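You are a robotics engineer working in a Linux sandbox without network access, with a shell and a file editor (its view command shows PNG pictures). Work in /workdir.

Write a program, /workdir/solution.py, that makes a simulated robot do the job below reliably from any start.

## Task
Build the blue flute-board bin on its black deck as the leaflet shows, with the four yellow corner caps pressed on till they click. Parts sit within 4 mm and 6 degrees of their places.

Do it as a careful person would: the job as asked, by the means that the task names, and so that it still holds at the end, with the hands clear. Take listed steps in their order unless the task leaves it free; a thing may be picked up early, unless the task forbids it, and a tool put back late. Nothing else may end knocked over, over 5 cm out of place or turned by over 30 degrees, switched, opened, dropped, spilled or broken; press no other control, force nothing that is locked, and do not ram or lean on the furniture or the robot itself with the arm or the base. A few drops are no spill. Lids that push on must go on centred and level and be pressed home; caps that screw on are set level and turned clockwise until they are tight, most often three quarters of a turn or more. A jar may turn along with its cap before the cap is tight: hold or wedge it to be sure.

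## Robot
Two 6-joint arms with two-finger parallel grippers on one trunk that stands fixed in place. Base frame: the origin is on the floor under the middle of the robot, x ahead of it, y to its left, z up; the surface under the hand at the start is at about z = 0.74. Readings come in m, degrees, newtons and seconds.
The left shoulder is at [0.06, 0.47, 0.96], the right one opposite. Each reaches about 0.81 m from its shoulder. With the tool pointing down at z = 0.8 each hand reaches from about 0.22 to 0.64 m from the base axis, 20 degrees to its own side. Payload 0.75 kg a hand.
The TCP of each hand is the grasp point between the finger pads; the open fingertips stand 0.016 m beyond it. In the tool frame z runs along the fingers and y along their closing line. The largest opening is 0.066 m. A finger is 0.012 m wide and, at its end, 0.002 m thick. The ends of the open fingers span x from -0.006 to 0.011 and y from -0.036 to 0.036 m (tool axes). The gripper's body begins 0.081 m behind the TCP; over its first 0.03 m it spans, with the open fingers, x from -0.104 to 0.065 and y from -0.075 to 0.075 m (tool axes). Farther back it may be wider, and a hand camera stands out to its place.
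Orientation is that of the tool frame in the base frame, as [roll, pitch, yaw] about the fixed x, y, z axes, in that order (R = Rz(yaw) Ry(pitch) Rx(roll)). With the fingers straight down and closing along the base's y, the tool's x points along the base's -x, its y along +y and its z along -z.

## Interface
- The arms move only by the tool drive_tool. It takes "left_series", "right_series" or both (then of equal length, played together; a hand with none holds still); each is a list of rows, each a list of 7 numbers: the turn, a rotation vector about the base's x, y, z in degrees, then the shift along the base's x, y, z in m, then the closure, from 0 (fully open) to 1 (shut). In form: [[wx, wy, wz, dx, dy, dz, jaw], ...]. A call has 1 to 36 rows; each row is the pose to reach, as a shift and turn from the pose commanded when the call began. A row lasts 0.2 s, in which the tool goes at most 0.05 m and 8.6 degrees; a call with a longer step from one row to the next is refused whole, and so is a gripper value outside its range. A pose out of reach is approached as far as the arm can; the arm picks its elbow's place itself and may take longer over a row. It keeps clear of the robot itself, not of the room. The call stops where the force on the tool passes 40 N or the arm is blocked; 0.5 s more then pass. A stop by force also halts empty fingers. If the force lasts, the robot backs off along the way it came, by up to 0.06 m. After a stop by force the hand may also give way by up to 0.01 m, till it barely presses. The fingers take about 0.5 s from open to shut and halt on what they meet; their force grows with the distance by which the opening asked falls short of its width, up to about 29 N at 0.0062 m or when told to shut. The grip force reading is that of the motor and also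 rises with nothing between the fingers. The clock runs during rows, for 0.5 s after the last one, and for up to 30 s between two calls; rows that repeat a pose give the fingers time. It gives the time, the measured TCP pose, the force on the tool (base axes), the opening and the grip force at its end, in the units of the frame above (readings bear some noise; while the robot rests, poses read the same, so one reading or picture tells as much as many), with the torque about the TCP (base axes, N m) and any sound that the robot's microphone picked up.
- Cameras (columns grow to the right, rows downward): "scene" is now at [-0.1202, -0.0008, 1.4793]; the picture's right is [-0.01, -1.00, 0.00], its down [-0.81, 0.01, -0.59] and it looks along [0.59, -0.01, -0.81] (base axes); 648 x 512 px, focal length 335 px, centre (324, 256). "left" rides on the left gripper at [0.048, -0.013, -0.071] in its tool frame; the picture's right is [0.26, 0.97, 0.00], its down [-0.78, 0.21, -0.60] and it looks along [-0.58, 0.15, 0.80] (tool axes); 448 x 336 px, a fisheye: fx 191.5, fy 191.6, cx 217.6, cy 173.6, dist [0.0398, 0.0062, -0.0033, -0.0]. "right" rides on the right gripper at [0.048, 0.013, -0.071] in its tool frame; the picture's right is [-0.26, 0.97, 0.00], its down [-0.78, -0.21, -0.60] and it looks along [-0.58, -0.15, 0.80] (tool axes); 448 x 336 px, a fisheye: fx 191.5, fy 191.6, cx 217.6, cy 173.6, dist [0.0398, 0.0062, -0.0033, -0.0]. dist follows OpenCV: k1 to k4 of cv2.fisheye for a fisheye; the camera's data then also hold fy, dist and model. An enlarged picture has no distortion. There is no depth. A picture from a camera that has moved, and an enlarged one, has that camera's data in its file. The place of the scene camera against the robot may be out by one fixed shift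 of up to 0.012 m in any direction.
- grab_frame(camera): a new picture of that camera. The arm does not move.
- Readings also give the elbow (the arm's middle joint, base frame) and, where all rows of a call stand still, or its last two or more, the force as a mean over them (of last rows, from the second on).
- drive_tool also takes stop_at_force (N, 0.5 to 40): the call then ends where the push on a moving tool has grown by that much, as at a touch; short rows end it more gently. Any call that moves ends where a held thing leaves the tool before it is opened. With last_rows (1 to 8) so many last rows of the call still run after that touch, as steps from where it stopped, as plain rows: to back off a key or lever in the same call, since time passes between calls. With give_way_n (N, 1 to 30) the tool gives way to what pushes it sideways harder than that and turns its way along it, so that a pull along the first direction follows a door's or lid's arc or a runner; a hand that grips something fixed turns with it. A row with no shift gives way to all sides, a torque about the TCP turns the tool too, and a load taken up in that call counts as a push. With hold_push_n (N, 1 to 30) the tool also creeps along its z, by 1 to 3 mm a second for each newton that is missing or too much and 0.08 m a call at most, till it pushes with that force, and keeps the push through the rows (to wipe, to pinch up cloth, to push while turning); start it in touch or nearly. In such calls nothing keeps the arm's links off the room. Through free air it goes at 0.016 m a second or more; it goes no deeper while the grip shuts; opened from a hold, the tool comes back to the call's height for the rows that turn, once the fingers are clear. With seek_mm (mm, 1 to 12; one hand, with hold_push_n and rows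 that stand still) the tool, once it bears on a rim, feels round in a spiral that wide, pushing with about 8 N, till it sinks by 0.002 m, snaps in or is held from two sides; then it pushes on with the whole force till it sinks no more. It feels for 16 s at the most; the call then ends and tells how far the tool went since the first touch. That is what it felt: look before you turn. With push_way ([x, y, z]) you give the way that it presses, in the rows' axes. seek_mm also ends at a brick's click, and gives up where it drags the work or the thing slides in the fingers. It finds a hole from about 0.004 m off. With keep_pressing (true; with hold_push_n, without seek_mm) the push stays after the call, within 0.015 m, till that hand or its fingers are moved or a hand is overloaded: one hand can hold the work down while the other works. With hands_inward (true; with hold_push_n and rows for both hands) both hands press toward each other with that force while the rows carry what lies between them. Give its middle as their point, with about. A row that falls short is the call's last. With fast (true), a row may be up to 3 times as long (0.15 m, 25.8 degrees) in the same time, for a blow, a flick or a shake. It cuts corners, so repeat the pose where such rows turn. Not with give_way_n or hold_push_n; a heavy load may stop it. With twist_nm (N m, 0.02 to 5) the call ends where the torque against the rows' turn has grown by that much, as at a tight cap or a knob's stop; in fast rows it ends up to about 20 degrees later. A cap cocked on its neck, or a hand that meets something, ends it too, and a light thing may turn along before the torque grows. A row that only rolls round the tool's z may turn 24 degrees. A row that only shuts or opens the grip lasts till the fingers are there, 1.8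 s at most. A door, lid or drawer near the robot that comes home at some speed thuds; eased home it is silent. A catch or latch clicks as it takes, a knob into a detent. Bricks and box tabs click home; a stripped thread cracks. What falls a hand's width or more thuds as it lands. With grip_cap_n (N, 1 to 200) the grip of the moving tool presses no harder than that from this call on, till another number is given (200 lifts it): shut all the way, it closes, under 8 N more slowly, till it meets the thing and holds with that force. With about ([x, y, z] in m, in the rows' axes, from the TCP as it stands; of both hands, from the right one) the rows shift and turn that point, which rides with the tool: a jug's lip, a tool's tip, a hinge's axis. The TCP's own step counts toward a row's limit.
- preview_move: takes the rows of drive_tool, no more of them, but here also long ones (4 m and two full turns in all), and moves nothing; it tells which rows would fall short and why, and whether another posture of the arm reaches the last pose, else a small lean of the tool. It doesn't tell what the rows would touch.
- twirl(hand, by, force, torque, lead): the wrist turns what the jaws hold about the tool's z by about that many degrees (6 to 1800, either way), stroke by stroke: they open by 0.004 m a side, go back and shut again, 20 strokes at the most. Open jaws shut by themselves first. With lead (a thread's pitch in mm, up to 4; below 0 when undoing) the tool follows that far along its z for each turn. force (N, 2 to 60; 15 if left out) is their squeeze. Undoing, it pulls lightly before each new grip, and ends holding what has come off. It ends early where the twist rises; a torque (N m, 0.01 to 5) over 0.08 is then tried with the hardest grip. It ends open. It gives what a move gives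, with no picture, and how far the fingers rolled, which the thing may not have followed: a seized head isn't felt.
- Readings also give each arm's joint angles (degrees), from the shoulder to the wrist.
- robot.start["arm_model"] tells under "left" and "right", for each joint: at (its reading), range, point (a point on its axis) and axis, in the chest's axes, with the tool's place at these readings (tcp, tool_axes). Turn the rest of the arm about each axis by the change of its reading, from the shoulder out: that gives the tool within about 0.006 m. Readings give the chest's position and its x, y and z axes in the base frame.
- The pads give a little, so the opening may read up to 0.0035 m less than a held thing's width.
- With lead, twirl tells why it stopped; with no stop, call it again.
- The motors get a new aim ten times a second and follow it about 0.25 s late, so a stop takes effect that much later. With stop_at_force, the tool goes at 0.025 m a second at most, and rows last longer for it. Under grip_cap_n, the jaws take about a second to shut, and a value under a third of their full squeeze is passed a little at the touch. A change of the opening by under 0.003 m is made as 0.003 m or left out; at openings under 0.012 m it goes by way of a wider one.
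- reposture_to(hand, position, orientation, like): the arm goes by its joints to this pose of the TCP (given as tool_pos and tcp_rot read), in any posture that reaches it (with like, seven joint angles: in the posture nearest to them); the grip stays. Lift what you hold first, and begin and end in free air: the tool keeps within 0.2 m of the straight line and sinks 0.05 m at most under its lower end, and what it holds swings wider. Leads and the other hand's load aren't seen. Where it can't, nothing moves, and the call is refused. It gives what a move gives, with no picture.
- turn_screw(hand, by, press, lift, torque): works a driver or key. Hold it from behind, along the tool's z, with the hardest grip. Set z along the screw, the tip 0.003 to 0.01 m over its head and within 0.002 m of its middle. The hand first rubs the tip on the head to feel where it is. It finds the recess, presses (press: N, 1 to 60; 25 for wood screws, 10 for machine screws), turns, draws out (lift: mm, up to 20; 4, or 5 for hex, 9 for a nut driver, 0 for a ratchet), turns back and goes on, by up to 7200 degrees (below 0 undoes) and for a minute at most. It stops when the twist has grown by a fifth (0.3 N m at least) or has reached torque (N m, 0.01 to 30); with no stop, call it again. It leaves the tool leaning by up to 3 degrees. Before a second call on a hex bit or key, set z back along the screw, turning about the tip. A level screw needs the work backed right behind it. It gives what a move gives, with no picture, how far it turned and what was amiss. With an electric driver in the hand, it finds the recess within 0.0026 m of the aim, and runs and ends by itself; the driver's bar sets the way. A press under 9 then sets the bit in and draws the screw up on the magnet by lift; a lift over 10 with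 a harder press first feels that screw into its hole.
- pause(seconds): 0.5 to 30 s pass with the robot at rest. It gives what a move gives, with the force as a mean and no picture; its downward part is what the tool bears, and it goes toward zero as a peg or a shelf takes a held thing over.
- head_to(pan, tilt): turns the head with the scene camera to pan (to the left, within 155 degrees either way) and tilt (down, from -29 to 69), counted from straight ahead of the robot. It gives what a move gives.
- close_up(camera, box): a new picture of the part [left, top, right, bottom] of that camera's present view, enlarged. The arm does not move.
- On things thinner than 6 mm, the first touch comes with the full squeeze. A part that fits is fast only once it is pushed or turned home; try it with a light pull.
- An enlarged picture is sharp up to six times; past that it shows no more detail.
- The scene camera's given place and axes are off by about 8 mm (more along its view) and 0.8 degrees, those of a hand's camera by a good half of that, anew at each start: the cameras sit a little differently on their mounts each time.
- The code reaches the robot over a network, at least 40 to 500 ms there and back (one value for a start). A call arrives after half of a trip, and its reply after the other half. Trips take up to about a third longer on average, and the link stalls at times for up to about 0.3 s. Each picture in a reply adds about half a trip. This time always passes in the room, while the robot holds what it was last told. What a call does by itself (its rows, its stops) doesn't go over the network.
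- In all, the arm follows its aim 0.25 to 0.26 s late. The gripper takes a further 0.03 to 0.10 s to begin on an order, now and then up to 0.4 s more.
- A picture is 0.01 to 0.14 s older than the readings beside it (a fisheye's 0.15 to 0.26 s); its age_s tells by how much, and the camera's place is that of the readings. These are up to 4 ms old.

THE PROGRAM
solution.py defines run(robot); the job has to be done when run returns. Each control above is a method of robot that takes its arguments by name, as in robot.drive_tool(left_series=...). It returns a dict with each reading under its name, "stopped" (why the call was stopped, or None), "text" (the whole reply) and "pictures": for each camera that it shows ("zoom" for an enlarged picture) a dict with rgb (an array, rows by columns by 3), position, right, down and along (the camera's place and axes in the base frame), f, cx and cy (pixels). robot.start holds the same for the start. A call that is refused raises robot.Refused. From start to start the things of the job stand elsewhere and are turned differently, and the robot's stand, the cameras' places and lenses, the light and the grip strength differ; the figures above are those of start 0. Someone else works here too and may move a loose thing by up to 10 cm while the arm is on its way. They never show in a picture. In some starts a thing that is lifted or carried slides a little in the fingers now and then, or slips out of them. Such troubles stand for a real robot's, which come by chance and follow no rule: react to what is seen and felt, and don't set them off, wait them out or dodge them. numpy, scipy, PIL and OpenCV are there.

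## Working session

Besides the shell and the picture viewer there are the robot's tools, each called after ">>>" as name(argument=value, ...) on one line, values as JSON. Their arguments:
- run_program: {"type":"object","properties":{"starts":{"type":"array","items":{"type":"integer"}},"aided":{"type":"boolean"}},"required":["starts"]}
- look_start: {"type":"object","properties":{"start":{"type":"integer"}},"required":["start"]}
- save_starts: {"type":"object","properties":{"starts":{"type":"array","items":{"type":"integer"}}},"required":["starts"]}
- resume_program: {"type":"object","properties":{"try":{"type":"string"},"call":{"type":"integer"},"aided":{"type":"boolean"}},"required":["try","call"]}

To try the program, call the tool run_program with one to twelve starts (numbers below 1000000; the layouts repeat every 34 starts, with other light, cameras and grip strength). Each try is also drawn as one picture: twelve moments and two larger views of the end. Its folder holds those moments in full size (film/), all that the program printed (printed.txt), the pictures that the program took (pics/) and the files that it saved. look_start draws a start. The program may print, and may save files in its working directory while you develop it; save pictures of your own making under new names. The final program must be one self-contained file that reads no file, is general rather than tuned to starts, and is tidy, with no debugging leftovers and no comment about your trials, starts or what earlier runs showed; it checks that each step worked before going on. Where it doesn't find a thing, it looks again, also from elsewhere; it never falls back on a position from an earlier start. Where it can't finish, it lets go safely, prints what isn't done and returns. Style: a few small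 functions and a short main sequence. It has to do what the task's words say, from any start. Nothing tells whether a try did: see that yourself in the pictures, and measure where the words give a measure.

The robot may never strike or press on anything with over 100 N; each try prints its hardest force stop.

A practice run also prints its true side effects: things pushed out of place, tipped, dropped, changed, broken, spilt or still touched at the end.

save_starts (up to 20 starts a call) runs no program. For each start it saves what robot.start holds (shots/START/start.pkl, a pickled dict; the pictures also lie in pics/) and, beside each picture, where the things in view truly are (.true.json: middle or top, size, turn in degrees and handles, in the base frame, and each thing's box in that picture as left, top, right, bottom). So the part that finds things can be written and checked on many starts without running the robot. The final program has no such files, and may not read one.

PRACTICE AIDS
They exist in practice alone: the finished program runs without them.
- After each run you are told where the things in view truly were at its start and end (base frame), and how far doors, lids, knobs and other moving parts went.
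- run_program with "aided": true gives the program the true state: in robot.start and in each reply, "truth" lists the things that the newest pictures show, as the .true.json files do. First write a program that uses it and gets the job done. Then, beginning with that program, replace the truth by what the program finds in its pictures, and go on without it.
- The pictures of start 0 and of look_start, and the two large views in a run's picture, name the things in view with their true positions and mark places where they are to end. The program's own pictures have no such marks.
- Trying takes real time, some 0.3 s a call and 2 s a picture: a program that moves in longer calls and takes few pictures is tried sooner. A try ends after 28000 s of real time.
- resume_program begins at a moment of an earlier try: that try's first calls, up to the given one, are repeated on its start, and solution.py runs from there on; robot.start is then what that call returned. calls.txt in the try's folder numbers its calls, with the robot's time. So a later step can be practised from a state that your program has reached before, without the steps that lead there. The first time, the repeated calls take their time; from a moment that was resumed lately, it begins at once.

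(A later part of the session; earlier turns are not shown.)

```bash
cd /workdir && cat src/d_parts.py src/g_planning.py
```

```text
# ---------------------------------------------------------------- the parts

def grasps(height, headings, leans, offsets=(0,), aside=0):
    """Poses of the tool on a part, each with what it costs: the first lean and the first offset are best."""
    return [(spin(z=towards) @ shift(offset, aside, height) @ grip_pose(0, lean),
             abs(lean - leans[0]) / 15 + abs(offset - offsets[0]) / 30)
            for towards, lean, offset in itertools.product(headings, leans, offsets)]


def pinches(headings, leans, offsets=(0,)):
    """Grasps of a low part between the very ends of the fingers."""
    return [(shift(z=3 * abs(grasp[2, 0])) @ grasp @ shift(-2.5, 0, -10), cost)
            for grasp, cost in grasps(9, headings, leans, offsets)]


class Kind:
    """A kind of thing. `width` is what the jaws close on, `holds` are for carrying it and `handles` for dragging
    the deck by it, `gates` are the heights over its seat where it enters something, and `twins` how many of its turns are alike."""

    def __init__(self, name, shape, colour, width=0.0, holds=(), handles=(), gates=(), twins=1, tilts=(0,)):
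        self.name, self.shape, self.colour, self.width = name, shape, colour, width
        self.holds, self.handles, self.gates, self.tilts = holds, handles, gates, tilts
        self.twins = spin(z=np.arange(twins) * 360 / twins)
        self.foot = shape.corners[shape.corners[:, 2] < 1]


ALONG, ACROSS, TILTS = (0, 180), (90, 270), (0, 6, -6, 12, -12, 18, -18, 26, -26)
SILLS = [grasp for side in (1, -1) for grasp in grasps(27, ALONG, (10, 30, 45), (-50,), 70 * side)
         + grasps(27, ACROSS, (10, 30, 45), (-25,), 100 * side)]
DECK = Kind('deck', deck_shape(), 'black', 7.7, handles=SILLS, twins=2)
STAND = Kind('stand', Shape([box((-110, 110), (-30, 30), (0, 24))]), 'brown')
RACK = Kind('rack', rack_shape(), 'brown')
POST = Kind('post', post_shape(), 'grey', 20, grasps(100, ALONG + ACROSS, (10, 0, 20, 30, 45, 60, 70)),
            grasps(100, ALONG + ACROSS, (10, 40)), gates=[23])
LONG_WALL = Kind('long wall', wall_shape(189, 87), 'blue', 4, grasps(81, ALONG, (10, 0, 20, 30), (0, -20, -40)),
                 grasps(81, ALONG, (10, 30), (-35,)), gates=[90], twins=2, tilts=TILTS)
SHORT_WALL = Kind('short wall', wall_shape(129, 89.5), 'blue', 4, grasps(84, ALONG, (10, 0, 20, 30), (0, -15)),
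                  grasps(84, ALONG, (10, 30), (-10,)), gates=[90], twins=2, tilts=TILTS)
DIVIDER = Kind('divider', SHORT_WALL.shape, 'blue', 4, SHORT_WALL.holds, gates=[110, 22], twins=2, tilts=TILTS)
CHANNEL = Kind('channel', channel_shape(), 'grey', 12,
               pinches(ALONG, (10, 0, 20, 30, 40, -15), (-10, 10, -35)), gates=[17], twins=2, tilts=TILTS)
CAP = Kind('cap', Shape([lathe([(15, 0), (15, 13), (12, 16)], 32)], step=1), 'yellow', 30,
           pinches(range(0, 360, 30), (10, 0, 20, 30, 40, 48, -12, -25)), gates=[9], twins=12)

CORNERS = shift([-100, 100, 100, -100], [-70, -70, 70, 70]) @ spin(z=[0, 90, 180, 270])
STEPS = [(POST, CORNERS @ shift(z=5.9)),
         (LONG_WALL, shift(0, [-70, 70], 28)),
         (SHORT_WALL, shift([-100, 100], 0, 28) @ spin(z=90)),
         (DIVIDER, shift([0], 0, 5.9) @ spin(z=90)),
         (CHANNEL, shift(0, [-70, 70], 101)),
         (CAP, CORNERS @ shift(z=117.9))]
LOADS = {STAND: [(POST, shift(x, 0, 6)) for x in (-82.5, -27.5, 27.5, 82.5)],
         RACK: list(zip([DIVIDER, SHORT_WALL, SHORT_WALL, LONG_WALL, LONG_WALL], shift(0, range(-100, 101, 50), 8)))}
COUNTS = {RACK: 1, DECK: 1, STAND: 1, CAP: 4, CHANNEL: 2}


class Thing(Body):
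    def __init__(self, kind, local=None, parent=None):
        super().__init__(kind.name, kind.shape, kind.colour, local, parent)
        self.kind, self.seat = kind, None


def corners_of(*bodies):
    return np.vstack([apply(body.T, body.shape.corners) for body in bodies])


# ---------------------------------------------------------------- planning

FINGER_SKIN = FINGERS[0].skin(10)
GRIPPER_SKIN = np.vstack([GRIPPER.skin(14) * [1.08, 1.04, 1] + [0, 0, 4], box((36, 50, 68), (-28, -10, 10, 28), (-63, -95))])
GRIP_COST = 3.0
Way = namedtuple('Way', 'arm part grasp seat cost tilt', defaults=[0])


def has_room(poses, kind, heights):
    """Whether the gripper, open for that kind of part, stays above the relief at each pose."""
    finger = FINGER_SKIN + [0, kind.width / 2 + 10, 0]
    points = spread(np.float32(poses), np.float32(np.vstack([finger, finger * [1, -1, 1], GRIPPER_SKIN])))
    return (points[..., 2] - TABLE > read(heights, points)).all(-1)


def strain(arm, poses):
    """What each pose costs the arm; infinite where it is out of reach."""
    costs, near = np.full(len(poses), np.inf), norm(arm.wrist(poses), axis=1) < 640
    if near.any():
        aims = arm.corrected(poses[near], inv(arm.error))
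        span, (roll, pitch, twist) = norm(arm.wrist(aims), axis=1), abs(arm.inverse(aims)[:, 3:]).T
        cost = 2 * ramp(span, 555, 595) ** 2 + ramp(pitch, 40, 18) + ramp(roll, 45, 110) + 2 * ramp(twist, 80, 150)
        fine = (span > 160) & (span < 595) & (pitch > 18) & (pitch < 118) & (roll < 110) & (twist < 150)
        costs[near] = np.where(fine, cost, np.inf)
    return costs


def surroundings(rig, *without):
    """The relief of all that is not on the deck."""
    return np.maximum(rig.room, relief(t for t in rig.things if not (t.rides_on(rig.deck) or rig.holder(t) or t in without)))


def tilted(grasp, angle, height):
    """A grasp, tilted sideways about the line along the part at that height and raised as much as a fingertip dips."""
    return shift(z=height + np.abs(angle) / 4) @ spin(x=angle) @ shift(z=-height) @ grasp


def picks(rig, part):
    """The arms and grasps that can take a part, the deck aside; each with the tilt sideways that suits it best."""
    if rig.holder(part):
        return [Way(rig.holder(part), part, inv(part.T) @ rig.holder(part).hand.T, None, 0)]
    kind, heights, found = part.kind, surroundings(rig, part), []
    for arm, (grasp, cost) in itertools.product(rig.arms, kind.holds):
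        poses = part.T @ tilted(grasp, kind.tilts, grasp[2, 3])
        costs = np.where(has_room(poses, kind, heights), cost + strain(arm, poses) + np.abs(kind.tilts) / 4, np.inf)
        if costs.min() < np.inf:
            found.append(Way(arm, part, grasp, None, costs.min(), kind.tilts[costs.argmin()]))
    return found


def ways_to(rig, kind, seats):
    """All ways to take a part of that kind and set it in one of the seats."""
    parts = [t for t in rig.all(kind) if t.seat is None]
    parts = [t for t in parts if rig.holder(t)] or [t for t in parts if t.parent is rig.deck] or parts
    places, built = np.concatenate([seat @ kind.twins for seat in seats]), relief(rig.on(rig.deck))
    return [way._replace(seat=seat) for part in parts for way in picks(rig, part)
            for seat in places[has_room(rig.deck.T @ places @ way.grasp, kind, built)]]


def costs_with(ways, decks):
    """What each way costs with the deck at each of the poses."""
    known = {}
    for way in ways:
        tool = way.seat @ shift(z=way.part.kind.gates[0]) @ way.grasp
        key = way.arm, (tool.round(2) + 0.0).tobytes()
        if key not in known:
            known[key] = np.float32(strain(way.arm, decks @ tool))
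        yield way.cost + known[key]


def best_way(rig, ways, deck, margin=0):
    """The cheapest way that has room both at the part and at its seat with the deck at that pose, and its cost."""
    costs = np.ravel(list(costs_with(ways, deck[None])))
    built, around = grown(relief(rig.on(rig.deck)), margin), grown(surroundings(rig), margin)
    for k in np.argsort(costs)[:np.isfinite(costs).sum()]:
        way = ways[k]
        if (has_room(deck @ way.seat @ way.grasp, way.part.kind, around)
                and has_room(rig.deck.T @ inv(deck) @ way.part.T @ way.grasp, way.part.kind, built)):
            return way, costs[k]
    return None, np.inf


def gaps(poses, points, mask):
    """How far the points stay from the mask under each pose."""
    chart = distances(mask)
    return np.concatenate([read(chart, spread(some, points)).min(1) for some in np.array_split(poses, 20)])


def footprint(kind):
    low, high = kind.shape.corners.min(0), kind.shape.corners.max(0)
    return box(*(np.linspace(low[k], high[k], int((high - low)[k] / 22) + 2) for k in (0, 1)), (0,))


def deck_poses(rig):
    """The deck's present pose and all others that have room, with a price for coming near other things."""
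    own, points = relief([rig.deck]) > 0, footprint(DECK)
    fixed = relief(rig.on(*rig.all(STAND)) + rig.on(*rig.all(RACK))) > 0
    barred = fixed | (grown(rig.floor | own, 16) == 0) | (rig.room > 0)
    poses = on_table(*box(range(210, 700, 18), range(-400, 450, 18), range(0, 360, 9)).T)
    poses = poses[read(distances(barred), poses[:, :3, 3]) > 85]
    poses = np.concatenate([[rig.deck.T], poses[gaps(poses, points, barred) > 7]])
    to_fixed, to_loose = gaps(poses, points, barred), gaps(poses, points, relief(rig.loose()) > 0)
    return poses, 1.5 * ramp(to_fixed, 30, 5) + ramp(to_loose, 30, 5) + 6 * (to_loose < 5)


def handles(rig):
    """The ways to take hold of the deck, by a sill or by a part that is in it."""
    found = []
    for part in rig.on(rig.deck):
        heights = relief(t for t in rig.on(rig.deck) if t is not part)
        for grasp, cost in part.kind.handles:
            tool = part.T @ grasp
            if has_room(tool, part.kind, heights) and read(heights, tool[:3, 3]) < tool[2, 3] - TABLE:
                found += [Way(arm, part, grasp, inv(rig.deck.T) @ part.T, cost) for arm in rig.arms if not rig.on(arm.grip)]
    return found


def drag_graph(rig, poses, prices, holds):
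    """Nodes are the deck's poses, first at rest and then once for each handle; links take hold, drag or let go."""
    count, around, links = len(poses), surroundings(rig), []
    marks = np.hstack([poses[:, :2, 3], 120 * poses[:, :2, 0]])
    pairs = cKDTree(marks).query_pairs(28, output_type='ndarray')
    a, b = np.vstack([pairs, pairs[:, ::-1]]).T
    lengths = norm(marks[a] - marks[b], axis=1) / 200
    for k, way in enumerate(holds, 1):
        tools = poses @ way.seat @ way.grasp
        costs = strain(way.arm, tools)
        for some in np.array_split(np.flatnonzero(np.isfinite(costs)), 10):
            costs[some[~has_room(tools[some], way.part.kind, around)]] = np.inf
        fine = np.isfinite(costs)
        nodes, steps = np.flatnonzero(fine), fine[a] & fine[b]
        links += [(GRIP_COST + (way.cost + costs[nodes]) / 2, nodes, k * count + nodes),
                  (0.01 + prices[nodes], k * count + nodes, nodes),
                  (lengths[steps] * (1 + 3 * prices + costs)[b[steps]], k * count + a[steps], k * count + b[steps])]
    weights, sources, targets = (np.concatenate(column) for column in zip(*links))
    return csr_matrix((weights, (sources, targets)), shape=[count * (len(holds) + 1)] * 2)


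def best_drag(rig, ways):
    """The handle and path of the first drag toward the best pose for the open seats; none if the deck is there."""
    (poses, prices), holds = deck_poses(rig), handles(rig)
    efforts, before = dijkstra(drag_graph(rig, poses, prices, holds), indices=0, return_predecessors=True)
    goals = np.flatnonzero(np.isfinite(efforts[:len(poses)]))
    goals = goals[::len(goals) // 2500 + 1]
    by_seat = {}
    for way, costs in zip(ways, costs_with(ways, poses[goals])):
        key = tuple(way.seat[:3, 3].round())
        by_seat[key] = np.minimum(by_seat.get(key, np.inf), costs)
    costs = np.array(list(by_seat.values()))
    totals = efforts[goals] + costs.min(0) + np.minimum(costs - np.nan_to_num(costs.min(0)), GRIP_COST).sum(0)
    for node in goals[np.argsort(totals)[:min(300, np.isfinite(totals).sum())]]:
        if best_way(rig, ways, poses[node], 10 * (node > 0))[0]:
            trail = []
            while node > 0:
                trail, node = [divmod(node, len(poses))] + trail, before[node]
            first = list(itertools.takewhile(lambda step: step[0], trail))
            return (holds[first[0][0] - 1], poses[[step[1] for step in first]]) if first else (None, None)
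    raise Trouble('the deck cannot be brought within reach')


def way_aside(rig, part, path):
    """A way to lay a small part down well away from the deck's path and from all other things."""
    busy = (surroundings(rig, part) > 0) | ~rig.floor
    busy[tuple(cells(spread(path, footprint(DECK))).reshape(-1, 2).T[::-1])] = True
    spots = on_table(*box(range(220, 700, 20), range(-640, 660, 20), range(0, 360, 30)).T)
    room = gaps(spots, footprint(part.kind), busy)
    spots, prices = spots[room > 15], (4 * ramp(room, 60, 15) + 4 * ramp(abs(spots[:, 1, 3]), 450, 100))[room > 15]
    built, around = relief(rig.on(rig.deck)), np.maximum(surroundings(rig, part), relief(rig.on(rig.deck)))
    for way in sorted(picks(rig, part), key=lambda way: way.cost):
        costs = prices + strain(way.arm, spots @ way.grasp)
        for spot in spots[np.argsort(costs)[:min(50, np.isfinite(costs).sum())]]:
            if has_room(part.T @ way.grasp, part.kind, built) and has_room(spot @ way.grasp, part.kind, around):
                return way._replace(seat=spot)
    return None


def in_the_way(rig, path):
    """The small parts that the deck would push on its path."""
    points = spread(path, footprint(DECK))
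    return [part for part in rig.loose() if read(relief([part]), points).any()]
```

```bash
cd /workdir && cat src/h_handling.py src/i_main.py
```

```text
# ---------------------------------------------------------------- handling

HAND_DOUBT, FIRST_DOUBT, MOUNT_DOUBT = (3, 3, 3, 1, 1, 1), (15, 15, 12, 4, 4, 4), (4, 4, 8, 0.5, 0.5, 0.5)
HELD_DOUBT, SEATED_DOUBT = (3, 0.7, 3, 0.8, 3, 0.8), (0.2, 0.2, 0.3, 0.5, 0.5, 0.3)
CEILING = TABLE + 150
SEEN, WELL_SEEN = 0.42, 0.6


def calibrate(arm):
    """Finds how the hand's camera sits from the fingers in its picture, over a background that shows them."""
    nominal = arm.camera.local
    arm.anchor()
    for step in (0, 50, 50, 50):
        arm.move(shift(y=step * np.sign(arm.shoulder[1])) @ arm.hand.T)
        matches = arm.rig.fit([arm.rig.picture(arm.camera)], arm.fingers, {arm.camera: MOUNT_DOUBT}, 12)
        if all(share(matches, finger) > 0.5 for finger in arm.fingers):
            return
        arm.camera.local = nominal


def get_bearings(arm):
    """Finds where the hand truly is from all that its camera sees; returns the picture."""
    rig = arm.rig
    picture, lying, tried = rig.picture(arm.camera), [thing for thing in rig.things if not rig.holder(thing)], []
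    for arm.hand.local in (arm.hand.local, arm.reading):
        matches = [rig.fit([picture], lying, {arm.hand: FIRST_DOUBT}, reach) for reach in (30, 10)][-1]
        tried.append((share(matches, *lying), len(tried), arm.hand.local))
    rig.accept({arm.hand: max(tried)[2]})
    return picture


def between_jaws(T):
    """What the shut jaws leave of a small pose in the tool's axes: a slide and a turn along their faces."""
    return pose(T[:3, 3] * [1, 0, 1], turn_between(np.eye(4), T) * [0, 1, 0])


def look(arm, groups, spots, reach=0, others=(), also=()):
    """Measures the hand, what it holds and some groups of things in close views of the spots; each group must show."""
    rig, bodies = arm.rig, [*itertools.chain(*groups), *others]
    pictures = [rig.picture(arm.camera), rig.picture(arm.camera, spots), rig.picture(rig.scene, spots)]
    posts = [post for post in rig.seated(POST) if post in bodies]
    rig.accept({arm.grip: between_jaws(arm.grip.local), **{post: post.seat for post in posts}})
    free = {arm.hand: HAND_DOUBT, arm.grip: HELD_DOUBT, **doubts(rig, bodies), **dict.fromkeys(posts, SEATED_DOUBT), **dict(also)}
    best = before = {body: body.local for body in free}
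    best_share = SEEN
    for wide, more in ((reach, 1), (10, 2), (25, 4)):
        matches = rig.fit(pictures, bodies, {body: [d * more if d >= 1 else d for d in free[body]] for body in free}, wide)
        least = min(share(matches, *group) for group in groups)
        if least > best_share:
            best, best_share = {body: body.local for body in free}, least + 0.1
        rig.accept(before)
        if least > WELL_SEEN:
            break
    rig.accept(best)
    if best is before:
        raise Trouble(f'the {min(groups, key=lambda group: share(matches, *group))[0].name} is not where it was')


def travel(arm, T):
    """Goes up, across and down, so that the fingers and what they hold clear everything."""
    hanging = arm.hand.T[2, 3] - corners_of(*arm.fingers, *arm.rig.on(arm.grip))[:, 2].min()
    for stop in (raised(arm.hand.T, CEILING + hanging), raised(T, CEILING + hanging), T):
        if norm(stop - arm.hand.T) > 3:
            arm.move(stop)
        arm.anchor()


def park(arm):
    side = np.sign(arm.shoulder[1])
    rest = placed(grip_pose(-20 * side), (280, 560 * side, 1080))
    if norm(rest - arm.hand.T) > 20:
        travel(arm, rest)


def look_around(rig):
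    """Seeks the things that are missing with the hands' cameras, from one place after another."""
    for (x, y, towards), arm in itertools.product([(330, 220, -100), (480, 260, -45), (330, 440, -70)], rig.arms[::-1]):
        if missing(rig) and not rig.on(arm.grip):
            side = np.sign(arm.shoulder[1])
            arm.open_to(OPENING)
            travel(arm, placed(grip_pose(towards * side), (x, y * side, 980)))
            find_missing(rig, TopView([get_bearings(arm)]))
            park(arm)


def grip(arm, part, grasp, tilt=0):
    """Comes down on a part, looking again as it nears, and shuts the fingers on it.

    Where the arm is too short to come straight, it comes with a tilt and tips the part toward itself on its foot.
    """
    rig, approach = arm.rig, tilted(grasp, tilt, grasp[2, 3])
    group = rig.on(rig.deck) if part.rides_on(rig.deck) else [part]
    near = [thing for thing in rig.things if thing not in group and norm((thing.T - part.T)[:2, 3]) < 250]
    spots = apply(part.T @ grasp, box((-45, 45), (-30, 30), (-15, 45)))
    arm.open_to(part.kind.width + 20)
    travel(arm, raised(shift(z=60) @ part.T @ approach, CEILING))
    get_bearings(arm)
    look(arm, [group], spots, 8, near)
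    for height in (30, 0):
        arm.settle(shift(z=height) @ part.T @ approach, 1.5)
        look(arm, [group], spots, 5 * (height > 0), near)
    arm.settle(part.T @ tilted(grasp, tilt * HAND / (HAND + grasp[2, 3]), 0), 1)
    arm.open_to(0)
    arm.grip.local = np.eye(4)
    if abs(arm.opening - part.kind.width + 1) > 2.5:
        raise Trouble(f'the {part.name} is not between the fingers')


def let_go(arm, kind):
    arm.open_to(kind.width + 18)
    arm.move(shift(z=40) @ arm.hand.T, 12)


def carry_to(arm, part, T):
    """Where the hand must be for the part to be at T."""
    return T @ inv(part.T) @ arm.hand.T


def take(way):
    """Grips a part and draws it up. A loose one that is not found is forgotten, so that it is sought anew."""
    arm, part = way.arm, way.part
    try:
        grip(arm, part, way.grasp, way.tilt)
    except Trouble:
        if not part.parent:
            arm.rig.things.remove(part)
        raise
    part.parent, part.seat, part.local = arm.grip, None, between_jaws(inv(arm.hand.T) @ part.T @ way.grasp) @ inv(way.grasp)
    arm.move(carry_to(arm, part, part.T @ shift(z=45)), 8)
    look(arm, [[part]], corners_of(part), 6)


def lay_down(arm, part, spot):
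    travel(arm, carry_to(arm, part, spot @ shift(z=40)))
    get_bearings(arm)
    look(arm, [[part]], corners_of(part), 6)
    arm.move(carry_to(arm, part, spot @ shift(z=8)), 8)
    arm.move(carry_to(arm, part, spot @ shift(z=-6)), 2, free=False)
    part.parent, part.local = None, spot
    let_go(arm, part.kind)


def place_of(rig, seat):
    """Where a seat on the deck is, shifted as the tops of the posts beside it lean."""
    beside = [post for post in rig.seated(POST) if norm((post.seat - seat)[:2, 3]) < 110]
    leans = [(post.local - post.seat)[:2] @ [0, 0, 112, 1] for post in beside]
    return rig.deck.T @ shift(*np.mean(leans or [(0, 0)], 0)) @ seat


def over(arm, part, seat, height):
    return carry_to(arm, part, place_of(arm.rig, seat) @ shift(z=height))


def offset(arm, part, seat, reach=0):
    """How far each corner of a held part's foot is from where it belongs, in the seat's axes."""
    rig, foot = arm.rig, part.kind.foot
    spots = np.vstack([apply(part.T, foot), apply(rig.deck.T @ seat @ shift(z=part.kind.gates[0]), foot)])
    look(arm, [[part], rig.on(rig.deck)], spots, reach)
    return apply(inv(place_of(rig, seat)) @ part.T, foot) - foot


def engage(arm, part, seat, gate):
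    """Lines a held part up just above a gate, by sight, and lowers it till it has entered."""
    for attempt in range(10):
        arm.move(over(arm, part, seat, gate + 20), 15)
        arm.move(over(arm, part, seat, gate + 4), 2)
        if abs(offset(arm, part, seat)[:, :2]).max() < 0.8 + 0.15 * attempt:
            arm.move(over(arm, part, seat, max(gate - 8, 2)), 2, free=False)
            heights = offset(arm, part, seat)[:, 2]
            if heights.max() < gate - 3:
                return
            if np.ptp(heights) > 3:  # the end that is caught juts out farther than it seemed
                part.local = part.local @ shift(2 * np.sign(part.kind.foot[heights.argmax(), 0]))
    raise Trouble(f'the {part.name} does not enter its seat')


def push_home(arm, part, seat):
    """Slides an entered part down and presses till it is seen to be home or, if it is a cap, till it clicks."""
    if (inv(arm.rig.deck.T @ seat) @ part.T)[2, 3] > 8:
        arm.move(over(arm, part, seat, 3), 5, free=False)
    for force in (10, 15, 20, 26, 32):
        arm.press(force)
        if arm.rig.clicked if part.kind is CAP else offset(arm, part, seat, 4)[:, 2].max() < 2:
            return
    raise Trouble(f'the {part.name} does not go home')


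def check_seated(arm, part):
    """Measures a part that has been let go in its seat; one that stands off it counts as not set."""
    rig, corners = arm.rig, part.shape.corners
    look(arm, [[part], [t for t in rig.on(rig.deck) if t is not part]], corners_of(part), also={part: (1.5, 1.5, 3, 1, 1, 1)})
    if norm(apply(part.local, corners) - apply(part.seat, corners), axis=1).max() > 4 and part.kind is not CAP:
        part.seat = None
        raise Trouble(f'the {part.name} stands off its seat')
    part.local = part.seat


def insert(arm, part, seat):
    rig = arm.rig
    travel(arm, over(arm, part, seat, max(part.kind.gates[0] + 35, CEILING - TABLE - seat[2, 3])))
    get_bearings(arm)
    offset(arm, part, seat, 8)
    rig.clicked = False
    for gate in part.kind.gates:
        engage(arm, part, seat, gate)
    push_home(arm, part, seat)
    part.parent, part.local, part.seat = rig.deck, seat, seat
    let_go(arm, part.kind)
    check_seated(arm, part)


def drag(way, path):
    """Slides the deck along a path by one of its handles."""
    arm, deck = way.arm, way.arm.rig.deck
    grip(arm, way.part, way.grasp)
    held = inv(deck.T) @ arm.hand.T
    joints = np.array([arm.joints, *(arm.joints_for(T @ held) for T in path[1:])])
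    joints[1:-1] = (joints[:-2] + joints[1:-1] + joints[2:]) / 3
    arm.follow([a + (b - a) * t for a, b in zip(joints, joints[1:]) for t in (1 / 3, 2 / 3, 1)], free=False)
    arm.press(5)
    T = arm.hand.T @ inv(held)
    deck.local = on_table(*T[:2, 3], heading(T[:3, 0]))
    let_go(arm, way.part.kind)


# ---------------------------------------------------------------- the job

def open_seats(rig):
    """The kind of part that is next, and its seats that are still empty."""
    for kind, seats in STEPS:
        seats = [seat for seat in seats if all(norm((seat - part.seat)[:3, 3]) > 4 for part in rig.seated(kind))]
        if seats:
            return kind, seats
    return None, []


def advance(rig, kind, seats):
    """Sets one part, or moves the deck or a small part in its way so that one can be set."""
    ways = ways_to(rig, kind, seats)
    if not ways:
        look_around(rig)
        raise Trouble(f'no {kind.name} can be taken')
    way, cost = best_way(rig, ways, rig.deck.T)
    handle, path = best_drag(rig, ways) if not way or cost > min(way.cost for way in ways) + 1.5 else (None, None)
    if not handle:
        if not rig.holder(way.part):
            take(way)
        return insert(way.arm, way.part, way.seat)
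    for part in in_the_way(rig, path):
        aside = way_aside(rig, part, path)
        if aside and not rig.on(aside.arm.grip):
            take(aside)
            return lay_down(aside.arm, part, aside.seat)
    return drag(handle, path)


def back_off(rig):
    """After trouble, each hand keeps a part that it still holds and opens on anything else."""
    for arm in rig.arms:
        for part in rig.on(arm.grip):
            if arm.opening < part.kind.width - 3:
                rig.things.remove(part)
        if not rig.on(arm.grip):
            arm.open_to(arm.opening + 15 * (arm.closure == 1))


def take_stock(rig):
    first = rig.floor is None
    for arm in rig.arms:
        park(arm)
    survey(rig)
    if first:
        look_around(rig)
    return open_seats(rig)


def give_up(rig):
    """Sets down what the hands hold, takes them clear and tells what is left to do."""
    for arm in rig.arms:
        with suppress(Trouble, rig.robot.Refused):
            for part in rig.on(arm.grip):
                way = way_aside(rig, part, rig.deck.T[None])
                if way:
                    lay_down(arm, part, way.seat)
            park(arm)
    left = [f'{len(seats) - len(rig.seated(kind))} {kind.name}' for kind, seats in STEPS if len(seats) > len(rig.seated(kind))]
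    print('Not finished. Still to be set:', ', '.join(left))


def run(robot):
    rig, troubles = Rig(robot), 0
    for arm in rig.arms:
        calibrate(arm)
    for _ in range(80):
        try:
            kind, seats = take_stock(rig)
            if not seats:
                return print('The bin is built.')
            advance(rig, kind, seats)
            troubles = 0
        except (Trouble, robot.Refused) as trouble:
            print('Trouble:', trouble)
            back_off(rig)
            troubles += 1
            if troubles == 5:
                break
    give_up(rig)
```

```bash
cd /workdir && cat src/b_vision.py src/e_maps.py src/f_survey.py
```

```text
# ---------------------------------------------------------------- fitting shapes to pictures

ALIKE = ('black', 'grey', 'finger'), ('blue',), ('yellow',), ('brown',)
TABLE_COLOUR = np.array([180.0, 148.0, 104.0])


def ramp(value, zero, one):
    return np.clip((value - zero) / (one - zero), 0, 1)


def colour_masks(rgb):
    """How much each pixel of a picture, balanced on the table's colour, looks like each colour, from 0 to 1."""
    red, green, blue = cv2.split(cv2.GaussianBlur(rgb.astype(np.float32), (0, 0), 1) + 6)
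    warmth, redness = np.log(red / blue), np.log(red / green)
    neutral, wood = ramp(warmth, 0.4, 0.25) * ramp(warmth, -0.5, -0.3), ramp(warmth, 0.35, 0.47) * ramp(warmth, 1.15, 0.95)
    dark_wood = ramp(redness, 0.21, 0.27) * ramp(green, 110, 90)
    return {'black': neutral * ramp(green, 130, 100), 'grey': neutral * ramp(green, 45, 65),
            'blue': ramp(warmth, -0.2, -0.5), 'yellow': ramp(warmth, 0.95, 1.3), 'finger': ramp(cv2.max(red, blue), 76, 51),
            'brown': wood * dark_wood, 'table': wood * (1 - dark_wood) * ramp(green, 55, 75) * ramp(redness, 0.34, 0.28)}


class Camera(Body):
    def __init__(self, name, first, parent=None):
        axes = np.array([first['right'], first['down'], first['along']]).T
        super().__init__(name, local=pose(first['position'] * 1000, Rotation.from_matrix(axes).as_rotvec(degrees=True)))
        self.ride_on(parent)
        self.first = Picture(self, first)
        pixels = self.first.project(box(range(300, 640, 10), range(-500, 500, 10), (TABLE,)))
        colours = sample(self.first.rgb, pixels[None, self.first.shows(pixels)])[0].astype(float) + 6
        warm = colours[colours[:, 0] > 1.25 * colours[:, 2]]
        self.gains = TABLE_COLOUR / np.median(warm if len(warm) > 50 else [TABLE_COLOUR], axis=0)


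class Picture:
    def __init__(self, camera, data):
        self.camera, self.rgb, self.dist = camera, data['rgb'], data.get('dist')
        self.focal = np.array([data['f'], data.get('fy', data['f'])])
        self.centre = np.array([data['cx'], data['cy']]) - 0.5
        self.size = np.array(self.rgb.shape[1::-1])
        self.tones = cv2.GaussianBlur(10 * np.sqrt(self.rgb.astype(np.float32) + 4), (0, 0), 0.7)
        self.masks = {}

    def project(self, points):
        q = apply(inv(self.camera.T), points)
        if self.dist is None:
            return q[..., :2] / np.maximum(q[..., 2:], 1) * self.focal + self.centre
        angle = np.arctan2(norm(q[..., :2], axis=-1, keepdims=True), q[..., 2:])
        return unit(q[..., :2]) * angle * np.polyval([*self.dist[::-1], 1], angle ** 2) * self.focal + self.centre

    def shows(self, pixels):
        inside = ((pixels > 4) & (pixels < self.size - 5)).all(-1)
        return inside if self.dist is None else inside & (norm(pixels - self.centre, axis=-1) < 0.47 * self.size[0])

    def mask(self, colour):
        self.masks = self.masks or colour_masks(self.rgb * self.camera.gains)
        return self.masks[colour]


def sample(image, pixels, how=cv2.INTER_LINEAR):
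    pixels = pixels.astype(np.float32)
    return cv2.remap(image, pixels[..., 0], pixels[..., 1], how, borderMode=cv2.BORDER_REPLICATE)


def hidden_by(bodies, eye, points):
    hidden = np.zeros(len(points), bool)
    for body in bodies:
        back = inv(body.T)
        hidden[~hidden] = body.shape.hides(apply(back, eye), apply(back, points[~hidden]))
    return hidden


class Edges:
    """The edge samples of some bodies that a picture should show; with `outline`, only those against another colour."""

    def __init__(self, picture, bodies, solids, outline=False):
        self.picture, self.bodies = picture, bodies
        eye = picture.camera.T[:3, 3]
        rows = [self.facing(body, eye, outline) for body in bodies]
        owner = np.concatenate([np.full(len(r), k) for k, r in enumerate(rows)])
        points, tangents, outward = np.concatenate(rows).transpose(1, 0, 2)
        keep = ~hidden_by(solids, eye, points)
        for alike in ALIKE if outline else ():
            mine = keep & np.array([body.colour in alike for body in bodies])[owner]
            behind = eye + 4 * (points[mine] + 2 * outward[mine] - eye)
            keep[mine] = ~hidden_by([s for s in solids if s.colour in alike], eye, behind)
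        pixels, keep = picture.project(points), np.flatnonzero(keep)
        keep = keep[np.unique(pixels[keep] // 4 @ [1, 1000], return_index=True)[1]]  # edges that coincide count once
        self.owner, self.points, self.pixels = owner[keep], points[keep], pixels[keep]
        self.along = unit(self.drift(tangents[keep]))
        self.normals = self.along[:, ::-1] * [1, -1]
        scale = (self.drift(outward[keep]) * self.normals).sum(1)
        self.normals, self.scale = self.normals * np.sign(scale)[:, None], abs(scale)

    def facing(self, body, eye, outline):
        """Places, directions and outward normals of the samples on the body's near side, some pixels apart."""
        shape, T = body.shape, body.T
        sight = apply(inv(T), eye) - shape.points
        front1, front2 = (sight * shape.face1).sum(1) > 0, (sight * shape.face2).sum(1) > 0
        crease = front1 & ((shape.face1 * shape.face2).sum(1) < 0.9)
        pixels = self.picture.project(apply(T, shape.points))
        spacing = norm(self.picture.project(apply(T, shape.points + shape.tangents)) - pixels, axis=1) * shape.spacing
        sparse = np.arange(len(pixels)) * 0.618034 % 1 < spacing / 5
        outward = unit(np.cross(sight, shape.tangents))
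        outward *= np.sign((outward * (shape.face1 + shape.face2)).sum(1))[:, None]
        rows = np.stack([apply(T, shape.points), shape.tangents @ T[:3, :3].T, outward @ T[:3, :3].T], 1)
        wanted = (front1 ^ front2) & shape.has_colour if outline else (front1 ^ front2) | crease
        return rows[wanted & sparse & self.picture.shows(pixels)]

    def drift(self, directions):
        """Pixels moved for each millimetre."""
        return (self.picture.project(self.points + 0.01 * directions) - self.pixels) * 100

    def across(self, offsets):
        return self.pixels[:, None] + self.normals[:, None] * offsets[..., None]

    def colouring(self, spots):
        values = np.zeros(spots.shape[:2])
        for k in np.unique(self.owner):
            values[self.owner == k] = sample(self.picture.mask(self.bodies[k].colour), spots[self.owner == k])
        return values

    def colour_ends(self, reach):
        """Pixel offsets, up to `reach` millimetres away, at which each body's colour ends, and how clearly."""
        offsets = np.clip(reach * self.scale / 24, 0.5, 4)[:, None] * np.arange(-28, 29)
        total = np.cumsum(self.colouring(self.across(offsets)), 1)
        drop = (2 * total[:, 4:-4] - total[:, :-8] - total[:, 8:]) / 4
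        found, strength = peaks(drop, (offsets[:, 4:-4] + offsets[:, 5:-3]) / 2)
        return found, ramp(strength, 0.2, 0.6)

    def contrasts(self, reach):
        """Pixel offsets, up to `reach` millimetres away, at which the picture has an edge, and how clearly."""
        count = int(np.clip(2 * reach * np.median(self.scale), 8, 40))
        step = np.clip(reach * self.scale / count, 0.5, 3)[:, None]
        offsets = step * np.arange(-count, count + 1)
        spots = self.across(offsets)
        profile = sum(sample(self.picture.tones, spots + k * self.along[:, None], cv2.INTER_CUBIC) for k in (-2, 0, 2)) / 3
        found, strength = peaks(norm(profile[:, 2:] - profile[:, :-2], axis=2), offsets[:, 1:-1])
        return found, ramp(strength / np.tanh(0.8 * step), 4, 16) * (0.5 + 0.5 * self.colouring(self.across(found - 2)))

    def slopes(self, free):
        """How the samples move across their edges with the six pose numbers of each free body."""
        slope = np.stack([(self.drift(axis) * self.normals).sum(1) for axis in np.eye(3)], 1)
        columns = []
        for body in free:
            T = body.T
            sign = np.array([b.rides_on(body) for b in self.bodies], float) - self.picture.camera.rides_on(body)
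            push = slope * sign[self.owner, None]
            columns += [push @ T[:3, :3], np.radians(np.cross(self.points - T[:3, 3], push)) @ T[:3, :3]]
        return np.hstack(columns)


def peaks(values, offsets):
    """The offsets and heights of the four best peaks in each row."""
    crest = values * (values >= maximum_filter1d(values, 7))
    best = np.argsort(-crest[:, 1:-1] * (1.3 - abs(np.linspace(-1, 1, values.shape[1] - 2))))[:, :4] + 1
    before, top, after = (np.take_along_axis(values, best + k, 1) for k in (-1, 0, 1))
    fraction = np.clip((before - after) / np.minimum(before - 2 * top + after, -1e-6) / 2, -0.5, 0.5)
    return offsets[:, :1] + (best + fraction) * np.diff(offsets[:, :2]), np.take_along_axis(crest, best, 1)


def best_match(slopes, found, strength, blurs, now, starts):
    """Robust least squares from several starts, in units of the doubts; the best result and each sample's match."""
    x = starts
    for blur in blurs:
        misses = found - ((x - now) @ slopes.T)[..., None]
        match = strength / (1 + (misses / blur[..., None]) ** 2) ** 2
        pick = match.argmax(2)[..., None]
        miss, match = (np.take_along_axis(a, pick, 2)[..., 0] for a in (misses, match))
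        best = (match.sum(1) - (x ** 2).sum(1)).argmax()
        weighted = slopes.T * (match / blur ** 2 / 4)[:, None]
        x = x + np.linalg.solve(weighted @ slopes + np.eye(len(now)), weighted @ miss[..., None] - x[..., None])[..., 0]
    return x[best], (abs(miss[best]) < 0.8) & (match[best] > 0.08)


def fit(pictures, bodies, free, solids, reach=0):
    """Moves the free bodies till the edges of `bodies` lie on those in the pictures.

    `free` gives each one's doubt as six numbers (three shifts, three turns, in its own axes). With a `reach`,
    colours that far off are sought first. Returns for each body how many of its edge samples match, of how many.
    """
    first, doubts = [body.local for body in free], np.concatenate(list(free.values())).astype(float)
    x, hits, owner, random = np.zeros(len(doubts)), np.zeros(0), np.zeros(0), np.random.default_rng(0)
    by_colour = [(True, reach * part, 12) for part in (1, 0.6, 0.3) if reach]
    for outline, span, count in by_colour + [(False, 9, 16), (False, 9, 24), (False, 3, 12), (False, 0, 1)]:
        views = [edges for edges in (Edges(p, bodies, solids, outline) for p in pictures) if len(edges.owner)]
        if not views:
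            continue
        columns = [(e.slopes(free) * doubts, e.scale, e.owner, *(e.colour_ends(span) if outline else e.contrasts(span)))
                   for e in views]
        slopes, scale, owner, found, strength = (np.concatenate(column) for column in zip(*columns))
        widths = span * scale * np.linspace(1 if outline else 0.15, 1, count)[:, None]
        blurs = [np.hypot(part * widths, 2 if outline else 0.8) for part in (0.6, 0.4, 0.25, 0.12, 0.06, 0, 0)]
        coarse = slopes / (25 * scale[:, None] + 10)
        looseness = np.linalg.cholesky(inv(coarse.T @ coarse + np.eye(len(x))))
        starts = x + random.normal(size=(count, len(x))) @ looseness.T * np.linspace(0, 1.5, count)[:, None]
        x, hits = best_match(slopes, found, strength, blurs[:5] if outline else blurs, x, starts)
        for body, local, change in zip(free, first, (x * doubts).reshape(-1, 6)):
            body.local = local @ pose(change[:3], change[3:])
    return {body: (hits[owner == k].sum(), (owner == k).sum()) for k, body in enumerate(bodies)}


def share(matches, *bodies):
    hits, count = np.sum([matches[body] for body in bodies], 0)
    return hits / (count + 10)


# ---------------------------------------------------------------- maps of the table

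CELL, MAP_CORNER, MAP_SHAPE = 2.0, np.array([60, -700]), (720, 480)  # rows run along y, columns along x


def cells(points):
    return np.int32((points[..., :2] - MAP_CORNER) / CELL + 0.5)


def read(chart, points):
    column, row = np.moveaxis(cells(points), -1, 0)
    return chart[row.clip(0, MAP_SHAPE[0] - 1), column.clip(0, MAP_SHAPE[1] - 1)]


def spread(poses, points):
    """The points as they lie under each of the poses."""
    return points @ np.swapaxes(poses[..., :3, :3], -1, -2) + poses[..., None, :3, 3]


def grown(chart, by):
    size = 2 * int(by / CELL) + 1
    return cv2.dilate(chart.astype(np.float32), cv2.getStructuringElement(cv2.MORPH_ELLIPSE, (size, size)))


def distances(mask):
    return CELL * cv2.distanceTransform(np.uint8(~mask), cv2.DIST_L2, 5).clip(0, 500)


def relief(things):
    """How high the things stand over each cell, with a margin round them."""
    heights = np.zeros(MAP_SHAPE, np.float32)
    for piece in sorted((apply(t.T, piece) for t in things for piece in t.shape.pieces), key=lambda p: p[:, 2].max()):
        cv2.fillConvexPoly(heights, cv2.convexHull(cells(piece)), piece[:, 2].max() - TABLE)
    return grown(heights, 4)


# ---------------------------------------------------------------- finding things

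COLOURS = 'table', 'black', 'grey', 'blue', 'yellow', 'brown'
MAP_POINTS = stack(*np.meshgrid(*(a + CELL * np.arange(n) for a, n in zip(MAP_CORNER, MAP_SHAPE[::-1]))), TABLE)
SCENE_DOUBT, LYING_DOUBT = (8, 8, 12, 0.8, 0.8, 0.8), (4, 4, 0.3, 0.1, 0.1, 2)
STORED_DOUBTS = {STAND: (1.5, 1, 0.3, 0.7, 0.7, 2), RACK: (1.5, 0.7, 0.3, 3, 0.4, 1)}
FOUND = 0.4


class TopView:
    """The colours in some pictures of one camera, laid out on the map of the table."""

    def __init__(self, pictures):
        self.eye = pictures[0].camera.T[:3, 3]
        rgb, self.unseen = np.zeros((*MAP_SHAPE, 3)), np.ones(MAP_SHAPE, bool)
        for picture in pictures:
            pixels = picture.project(MAP_POINTS)
            shown = picture.shows(pixels)
            rgb[shown], self.unseen[shown] = sample(picture.rgb, pixels)[shown] * picture.camera.gains, False
        self.masks = colour_masks(rgb)

    def paint(self, bodies, whole=True):
        """Where the bodies appear, each with the number of its colour."""
        labels = np.zeros(MAP_SHAPE, np.uint8)
        for body in sorted(bodies, key=lambda b: (b.parent is not None, -norm(b.T[:3, 3] - self.eye))):
            T, number = body.T, COLOURS.index(body.colour) if body.colour in COLOURS else 1
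            for piece in body.shape.pieces if whole else body.shape.coloured:
                rays = apply(T, piece) - self.eye
                spots = self.eye + rays * (TABLE - self.eye[2]) / np.minimum(rays[:, 2:], -10)
                if rays[:, 2].mean() < -20:
                    cv2.fillConvexPoly(labels, cv2.convexHull(cells(spots)), number)
        return labels

    def evidence(self, others):
        """For each colour, what a cell counts inside a thing's outline; for the table's, what it counts round it."""
        unknown = self.unseen | (grown(self.paint(others), 2) > 0)
        inside = [np.where(unknown, 0.25, self.masks[colour]) for colour in COLOURS[1:]]
        return np.float32([np.where(unknown, -0.15, self.masks['table'] - 1), *inside])

    def match(self, evidence, group, T, reach):
        """The best score of a group, whose first member carries the rest, within reach of T, and where that is."""
        before, group[0].local = group[0].local, T
        labels, group[0].local = self.paint(group, whole=False), before
        outline = cv2.dilate(labels, np.ones((9, 9)))
        x, y, width, height = cv2.boundingRect(outline)
        labels, outline = (a[y:y + height, x:x + width] for a in (labels, outline))
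        steps, scores, inside = int(reach / CELL), np.zeros((1, 1), np.float32), np.count_nonzero(labels)
        ring = np.count_nonzero(outline) - inside
        for number in np.unique(labels[outline > 0]):
            weight = 1 / inside if number else np.clip(1 / inside, 0.5 / ring, 1.4 / ring)
            window = cv2.getRectSubPix(evidence[number], (width + 2 * steps, height + 2 * steps),
                                       (x + (width - 1) / 2, y + (height - 1) / 2))
            scores = scores + weight * cv2.matchTemplate(window, np.float32((outline > 0) & (labels == number)), cv2.TM_CCORR)
        _, score, _, where = cv2.minMaxLoc(scores)
        return score, shift(*(np.array(where) - steps) * CELL * 0.95) @ T

    def search(self, evidence, group, places, reach):
        """The best match of a group within reach of the places; of turns that look alike, the nearest to its own."""
        half = 180 / len(group[0].kind.twins)
        yaws = heading(group[0].T[:3, 0]) + np.arange(-half, half, 8)
        found = [self.match(evidence, group, on_table(x, y, yaw), reach) for x, y, _ in places for yaw in yaws]
        for step in (3, 1):
            best = sorted(found, key=lambda match: -match[0])[:step]
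            found = [self.match(evidence, group, T @ spin(z=k * step), 10 * step) for _, T in best for k in range(-2, 3)]
        return max(found, key=lambda match: match[0], default=(0, None))


def doubts(rig, things):
    free = [thing for thing in things if thing.parent is not rig.deck and not rig.holder(thing)]
    return {thing: STORED_DOUBTS[thing.parent.kind] if thing.parent else LYING_DOUBT for thing in free}


def follow_moves(rig, view):
    """Finds the things that have been moved."""
    for thing in [thing for thing in rig.things if not thing.parent]:
        group = rig.on(thing)
        evidence = view.evidence([solid for solid in rig.solids() if solid not in group])
        here = view.match(evidence, group, thing.T, 2)[0]
        score, T = view.search(evidence, group, [thing.T[:3, 3]], 130)
        if score > max(FOUND, here + 0.06):
            thing.local = T


def missing(rig):
    return [kind for kind, count in COUNTS.items() for _ in range(count - len(rig.all(kind)))]


def find_missing(rig, view, kinds=COUNTS):
    """Adds what the view shows of the things that are not known."""
    for kind in kinds:
        while kind in missing(rig):
            first, evidence = Thing(kind), view.evidence(rig.solids())
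            group = [first, *(Thing(part, place, first) for part, place in LOADS.get(kind, ()))]
            reach = 90 if kind in LOADS else 310
            places = box(np.arange(170 + reach, 790, 2 * reach), np.arange(reach - 620, 700, 2 * reach), (0,))
            likely = read(distances(evidence[COLOURS.index(kind.colour)] > 0.8), places) < 1.5 * reach
            score, first.local = view.search(evidence, group, places[likely], reach)
            if score < FOUND:
                break
            rig.things += group


def chart_room(rig, view):
    """Maps the free top of the table. The robot's platform hides it in front; what does so at the back rises steeply."""
    top = np.uint8((view.masks['table'] > 0.3) | (grown(view.paint(rig.things), 8) > 0))
    top = cv2.morphologyEx(cv2.morphologyEx(top, cv2.MORPH_CLOSE, np.ones((7, 7))), cv2.MORPH_OPEN, np.ones((21, 21)))
    labels = cv2.connectedComponents(top)[1]
    rig.floor = labels == read(labels, rig.deck.T[:3, 3])
    front = MAP_POINTS[0, int(np.median(rig.floor[200:-200].argmax(1))), 0]
    rig.platform.local = shift(np.clip(0.85 * (front - 209), -25, 25))
    rig.room = np.maximum(3 * distances(rig.floor | (MAP_POINTS[..., 0] < 620)), relief([rig.platform]))


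def groove_darkness(rig, picture, T):
    """How much darker than its flanks a groove on the +x side of a post at T would be; a little if it is hidden."""
    marks = np.vstack([box((7, 8.5), (-1, 0, 1), (112.1,)), box((10.1,), (0,), range(60, 110, 10))])
    rows = np.stack([apply(T, marks + [0, y, 0]) for y in (0, 5.5, -5.5)])
    seen = ~hidden_by(rig.solids(), picture.camera.T[:3, 3], rows.reshape(-1, 3)).reshape(3, -1).any(0)
    groove, *flanks = sample(picture.tones, picture.project(rows)).mean(2)
    return np.mean([*(1 - groove / np.minimum(*flanks))[seen], 0.08])


def orient_posts(rig, picture, posts):
    """Turns each post's model so that its grooves lie on the two darkest sides; tells whether any had to be turned."""
    first, tried = {post: post.local for post in posts}, {post: [] for post in posts}
    for angle in (0, 90, 180, 270):
        rig.accept({post: first[post] @ spin(z=angle) for post in posts})
        rig.fit([picture], posts, doubts(rig, posts))
        for post in posts:
            tried[post].append((sum(groove_darkness(rig, picture, post.T @ spin(z=a)) for a in (0, 90)), angle, post.local))
    best = {post: max(tried[post]) for post in posts}
    rig.accept({post: best[post][2] for post in posts})
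    return any(angle for _, angle, _ in best.values())


def place_scene_camera(rig, pictures):
    """Corrects the scene camera's pose by the large things, whose sizes are known, and maps the table."""
    find_missing(rig, TopView(pictures), (RACK, DECK, STAND))
    if len(rig.things) < 12:
        raise Trouble('the deck, the stand or the rack is not to be seen')
    for reach in (10, 0):
        rig.fit(pictures, rig.things, {rig.scene: SCENE_DOUBT, **doubts(rig, rig.things)}, reach)
    view = TopView(pictures)
    chart_room(rig, view)
    find_missing(rig, view)
    chart_room(rig, view)


def survey(rig):
    """Brings all that is known of the table up to date from the scene camera."""
    pictures = [rig.picture(rig.scene, box((200, 800), (y - 210, y + 210), (TABLE,)), 0) for y in (-400, 0, 400)]
    if rig.floor is None:
        place_scene_camera(rig, pictures)
    view = TopView(pictures)
    follow_moves(rig, view)
    find_missing(rig, view)
    lying = [thing for thing in rig.things if not rig.holder(thing)]
    rig.fit(pictures, lying, doubts(rig, lying), 6)
    posts = [post for post in rig.all(POST) if post.parent in rig.all(STAND)]
    if posts:
        orient_posts(rig, rig.picture(rig.scene, corners_of(*posts), 4), posts)
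```

```bash
cd /workdir && cat build.sh res.sh lg.sh trace_run.py ed.py; ls; ls runs | tail -20
```

```text
cat src/*.py > sol.py
#!/bin/sh
if [ -n "$1" ]; then printf "import sys\nsys.path.insert(0,'/workdir')\nimport trace_run\ndef run(robot): trace_run.run(robot,resume=('$1',$2))\n" > solution.py
else printf "import sys\nsys.path.insert(0,'/workdir')\nfrom trace_run import run\n" > solution.py; fi
#!/bin/sh
# lg.sh run from to [f]: log lines between calls; f keeps the fits
awk -F'[][ ]' -v a=$2 -v b=$3 '$2>=a && $2<=b' runs/$1*/log.txt | { [ -n "$4" ] && cat || grep -v 'fit#'; } | sed 's/^\[\([0-9]*\) [0-9]*s\] */\1 /; s/, / /g' | cut -c1-${W:-170}
"""runs sol.run with logging; resumes when RESUME is set"""
import os
os.environ['OMP_NUM_THREADS']=os.environ['OPENBLAS_NUM_THREADS']='1'
import sys,time,traceback,numpy as np,cv2,sol as S,dbg,off
from dbg import log
cv2.setNumThreads(1)
def v6(T): return np.r_[T[:3,3],S.turn_between(np.eye(4),T)].round(1).tolist()
def flat(T): return '(%.0f,%.0f,%.0f)'%(*T[:2,3],S.heading(T[:3,0]))
def wrap(name,before=None,after=None):
    f=getattr(S,name)
    def g(*a,**k):
        if before: before(*a,**k)
        r=f(*a,**k)
        if after: after(r,*a,**k)
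        return r
    setattr(S,name,g)
def way(w): return '%s %s %s lean %.0f head %.0f tilt %d cost %.1f'%(w.arm.side,w.part.name,flat(w.part.T),S.arccos(-w.grasp[2,2]),S.heading(-(w.part.T@w.grasp)[:3,0]),w.tilt,w.cost)
def check(rig):
    """compares the model with the truth, when aided"""
    tr=rig.robot.truth
    if not tr: return
    bad=[]; T=[(t,b) for t in tr for b in off.things_of([t])]; pairs=[]
    for t,b in T:
        c=[m for m in rig.things if m.shape is b.shape]
        if c: pairs.append((t,b,min(c,key=lambda m:S.norm(S.apply(m.T,m.shape.middle)-1000*np.array(t['centre'])))))
        else: bad.append('missing '+b.name)
    P=np.array([S.apply(m.T,m.shape.middle) for t,b,m in pairs]); Q=1000*np.array([t['centre'] for t,b,m in pairs]); ok=S.norm(P-Q,axis=1)<45
    for _ in range(3):
        R=S.Rotation.align_vectors((Q[ok]-Q[ok].mean(0))*[1,1,0],(P[ok]-P[ok].mean(0))*[1,1,0])[0]; E=R.apply(P-P[ok].mean(0))+Q[ok].mean(0)-Q; E[:,2]=P[:,2]-Q[:,2]; d=S.norm(E,axis=1); ok=d<max(5,np.median(d)*2)
    yaw=R.as_rotvec(degrees=True)[2]
    for (t,b,m),e in zip(pairs,E):
        per={S.POST:360,S.CAP:1}.get(b.kind,180); a=(S.heading(m.T[:3,0])+yaw-t['yaw']+per/2)%per-per/2
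        if S.norm(e)>4 or abs(a)>4 or t.get('tilt',0)>2: bad.append('%s%s e%s a%.0f tilt%s'%(b.name,flat(b.T),e.round().tolist(),a,t.get('tilt')))
    if bad: log('  DIFFERS',bad)
def trace():
    wrap('survey',lambda rig:dbg.keep(S,rig),lambda r,rig:check(rig))
    wrap('take',lambda w:log('TAKE',way(w)))
    wrap('drag',lambda w,p:log('DRAG',way(w),flat(p[0]),'->',flat(p[-1]),len(p)))
    wrap('lay_down',lambda arm,part,spot:log('LAY',part.name,flat(spot)))
    wrap('insert',lambda arm,part,seat:log('INSERT',part.name,flat(seat),'joints',arm.joints_for(S.over(arm,part,seat,0)).round().astype(int).tolist()))
    wrap('offset',None,lambda r,arm,part,seat,*a:log('  offset',v6(S.inv(S.place_of(arm.rig,seat))@part.T),'grip',v6(arm.grip.local)[::2],'lean',v6(S.inv(arm.rig.deck.T@seat)@S.place_of(arm.rig,seat))[:2],'Fz',arm.force[2]))
    wrap('let_go',lambda arm,kind:None)
    k0=S.look
    def look(arm,groups,*a,**k):
        k0(arm,groups,*a,**k)
        for p in k.get('also',()): log('  seated',v6(S.inv(p.seat)@p.local))
    S.look=look
    p0=S.Arm.press; F=[]; y0=S.Arm.play
    def play(self,c,**k):
        q=self.joints; r=y0(self,c,**k); F.append(self.force.tolist())
        if os.path.exists('/workdir/v/JOINTS'): log('    J moved',(self.joints-q).round(2),'lead',(self.inverse(self.command)-self.joints).round(2),'learnt',self.learnt[1:3].round(2),'F',self.force)
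        return r
    S.Arm.play=play
    def press(self,f): z=self.hand.T[2,3]; p0(self,f); log('  press',f,'sank %.1f'%(z-self.hand.T[2,3]),'F',F[-2],'opening %.1f'%self.opening)
    S.Arm.press=press
    t0=S.Trouble.__init__
    def init(self,*a): t0(self,*a); log('TROUBLE',*a)
    S.Trouble.__init__=init
def run(robot,resume=None):
    trace()
    if resume:
        robot,rig=dbg.resume(S,robot,*resume); S.Rig.__new__=lambda *a:rig; S.Rig.__init__=lambda *a:None; S.calibrate=lambda a:None
    else: robot=dbg.hook(S,robot)
    try: S.run(robot)
    except Exception: log(traceback.format_exc()); raise
def sub(f,a,b,n=1):
    f=f if '.' in f else [p for p in __import__('glob').glob('src/%s_*.py'%f)][0]
    s=open(f).read(); assert a in s,(f,a); open(f,'w').write(s.replace(a,b,n))
def cut(f,a,b,new):
    """replaces from the text a up to (not including) the text b; b None is the end"""
    f=f if '.' in f else [p for p in __import__('glob').glob('src/%s_*.py'%f)][0]
    s=open(f).read(); i=s.index(a); j=len(s) if b is None else s.index(b,i); open(f,'w').write(s[:i]+new+s[j:])
__pycache__
an1.py
an2.py
an3.py
an4.py
an5.py
an6.py
an7.py
bench.py
build.sh
cal1.py
cal2.py
cal3.py
collect.py
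dbg.py
dev.py
dimfit.py
ed.py
ex1.py
ex2.py
exp1.py
kin0.py
lay.py
lg.sh
meas.py
mont.py
off.py
ov.py
pics
plot.py
rackfit.py
res.sh
runs
shk.py
shots
sol.py
solution.py
src
st.py
standfit.py
start0
t1.py
t10.py
t11.py
t12.py
t2.py
t3.py
t4.py
t5.py
t6.py
t7.py
t8.py
t9.py
topview.py
trace_run.py
v
vis0.py
xp.py
019_start1
019_start2
020_start2
021_start2
022_start2
023_start2
024_start2
025_start2
026_start2
027_start2
028_start0
028_start1
028_start3
028_start5
029_start0
029_start17
029_start2
029_start3
029_start6
029_start9
```

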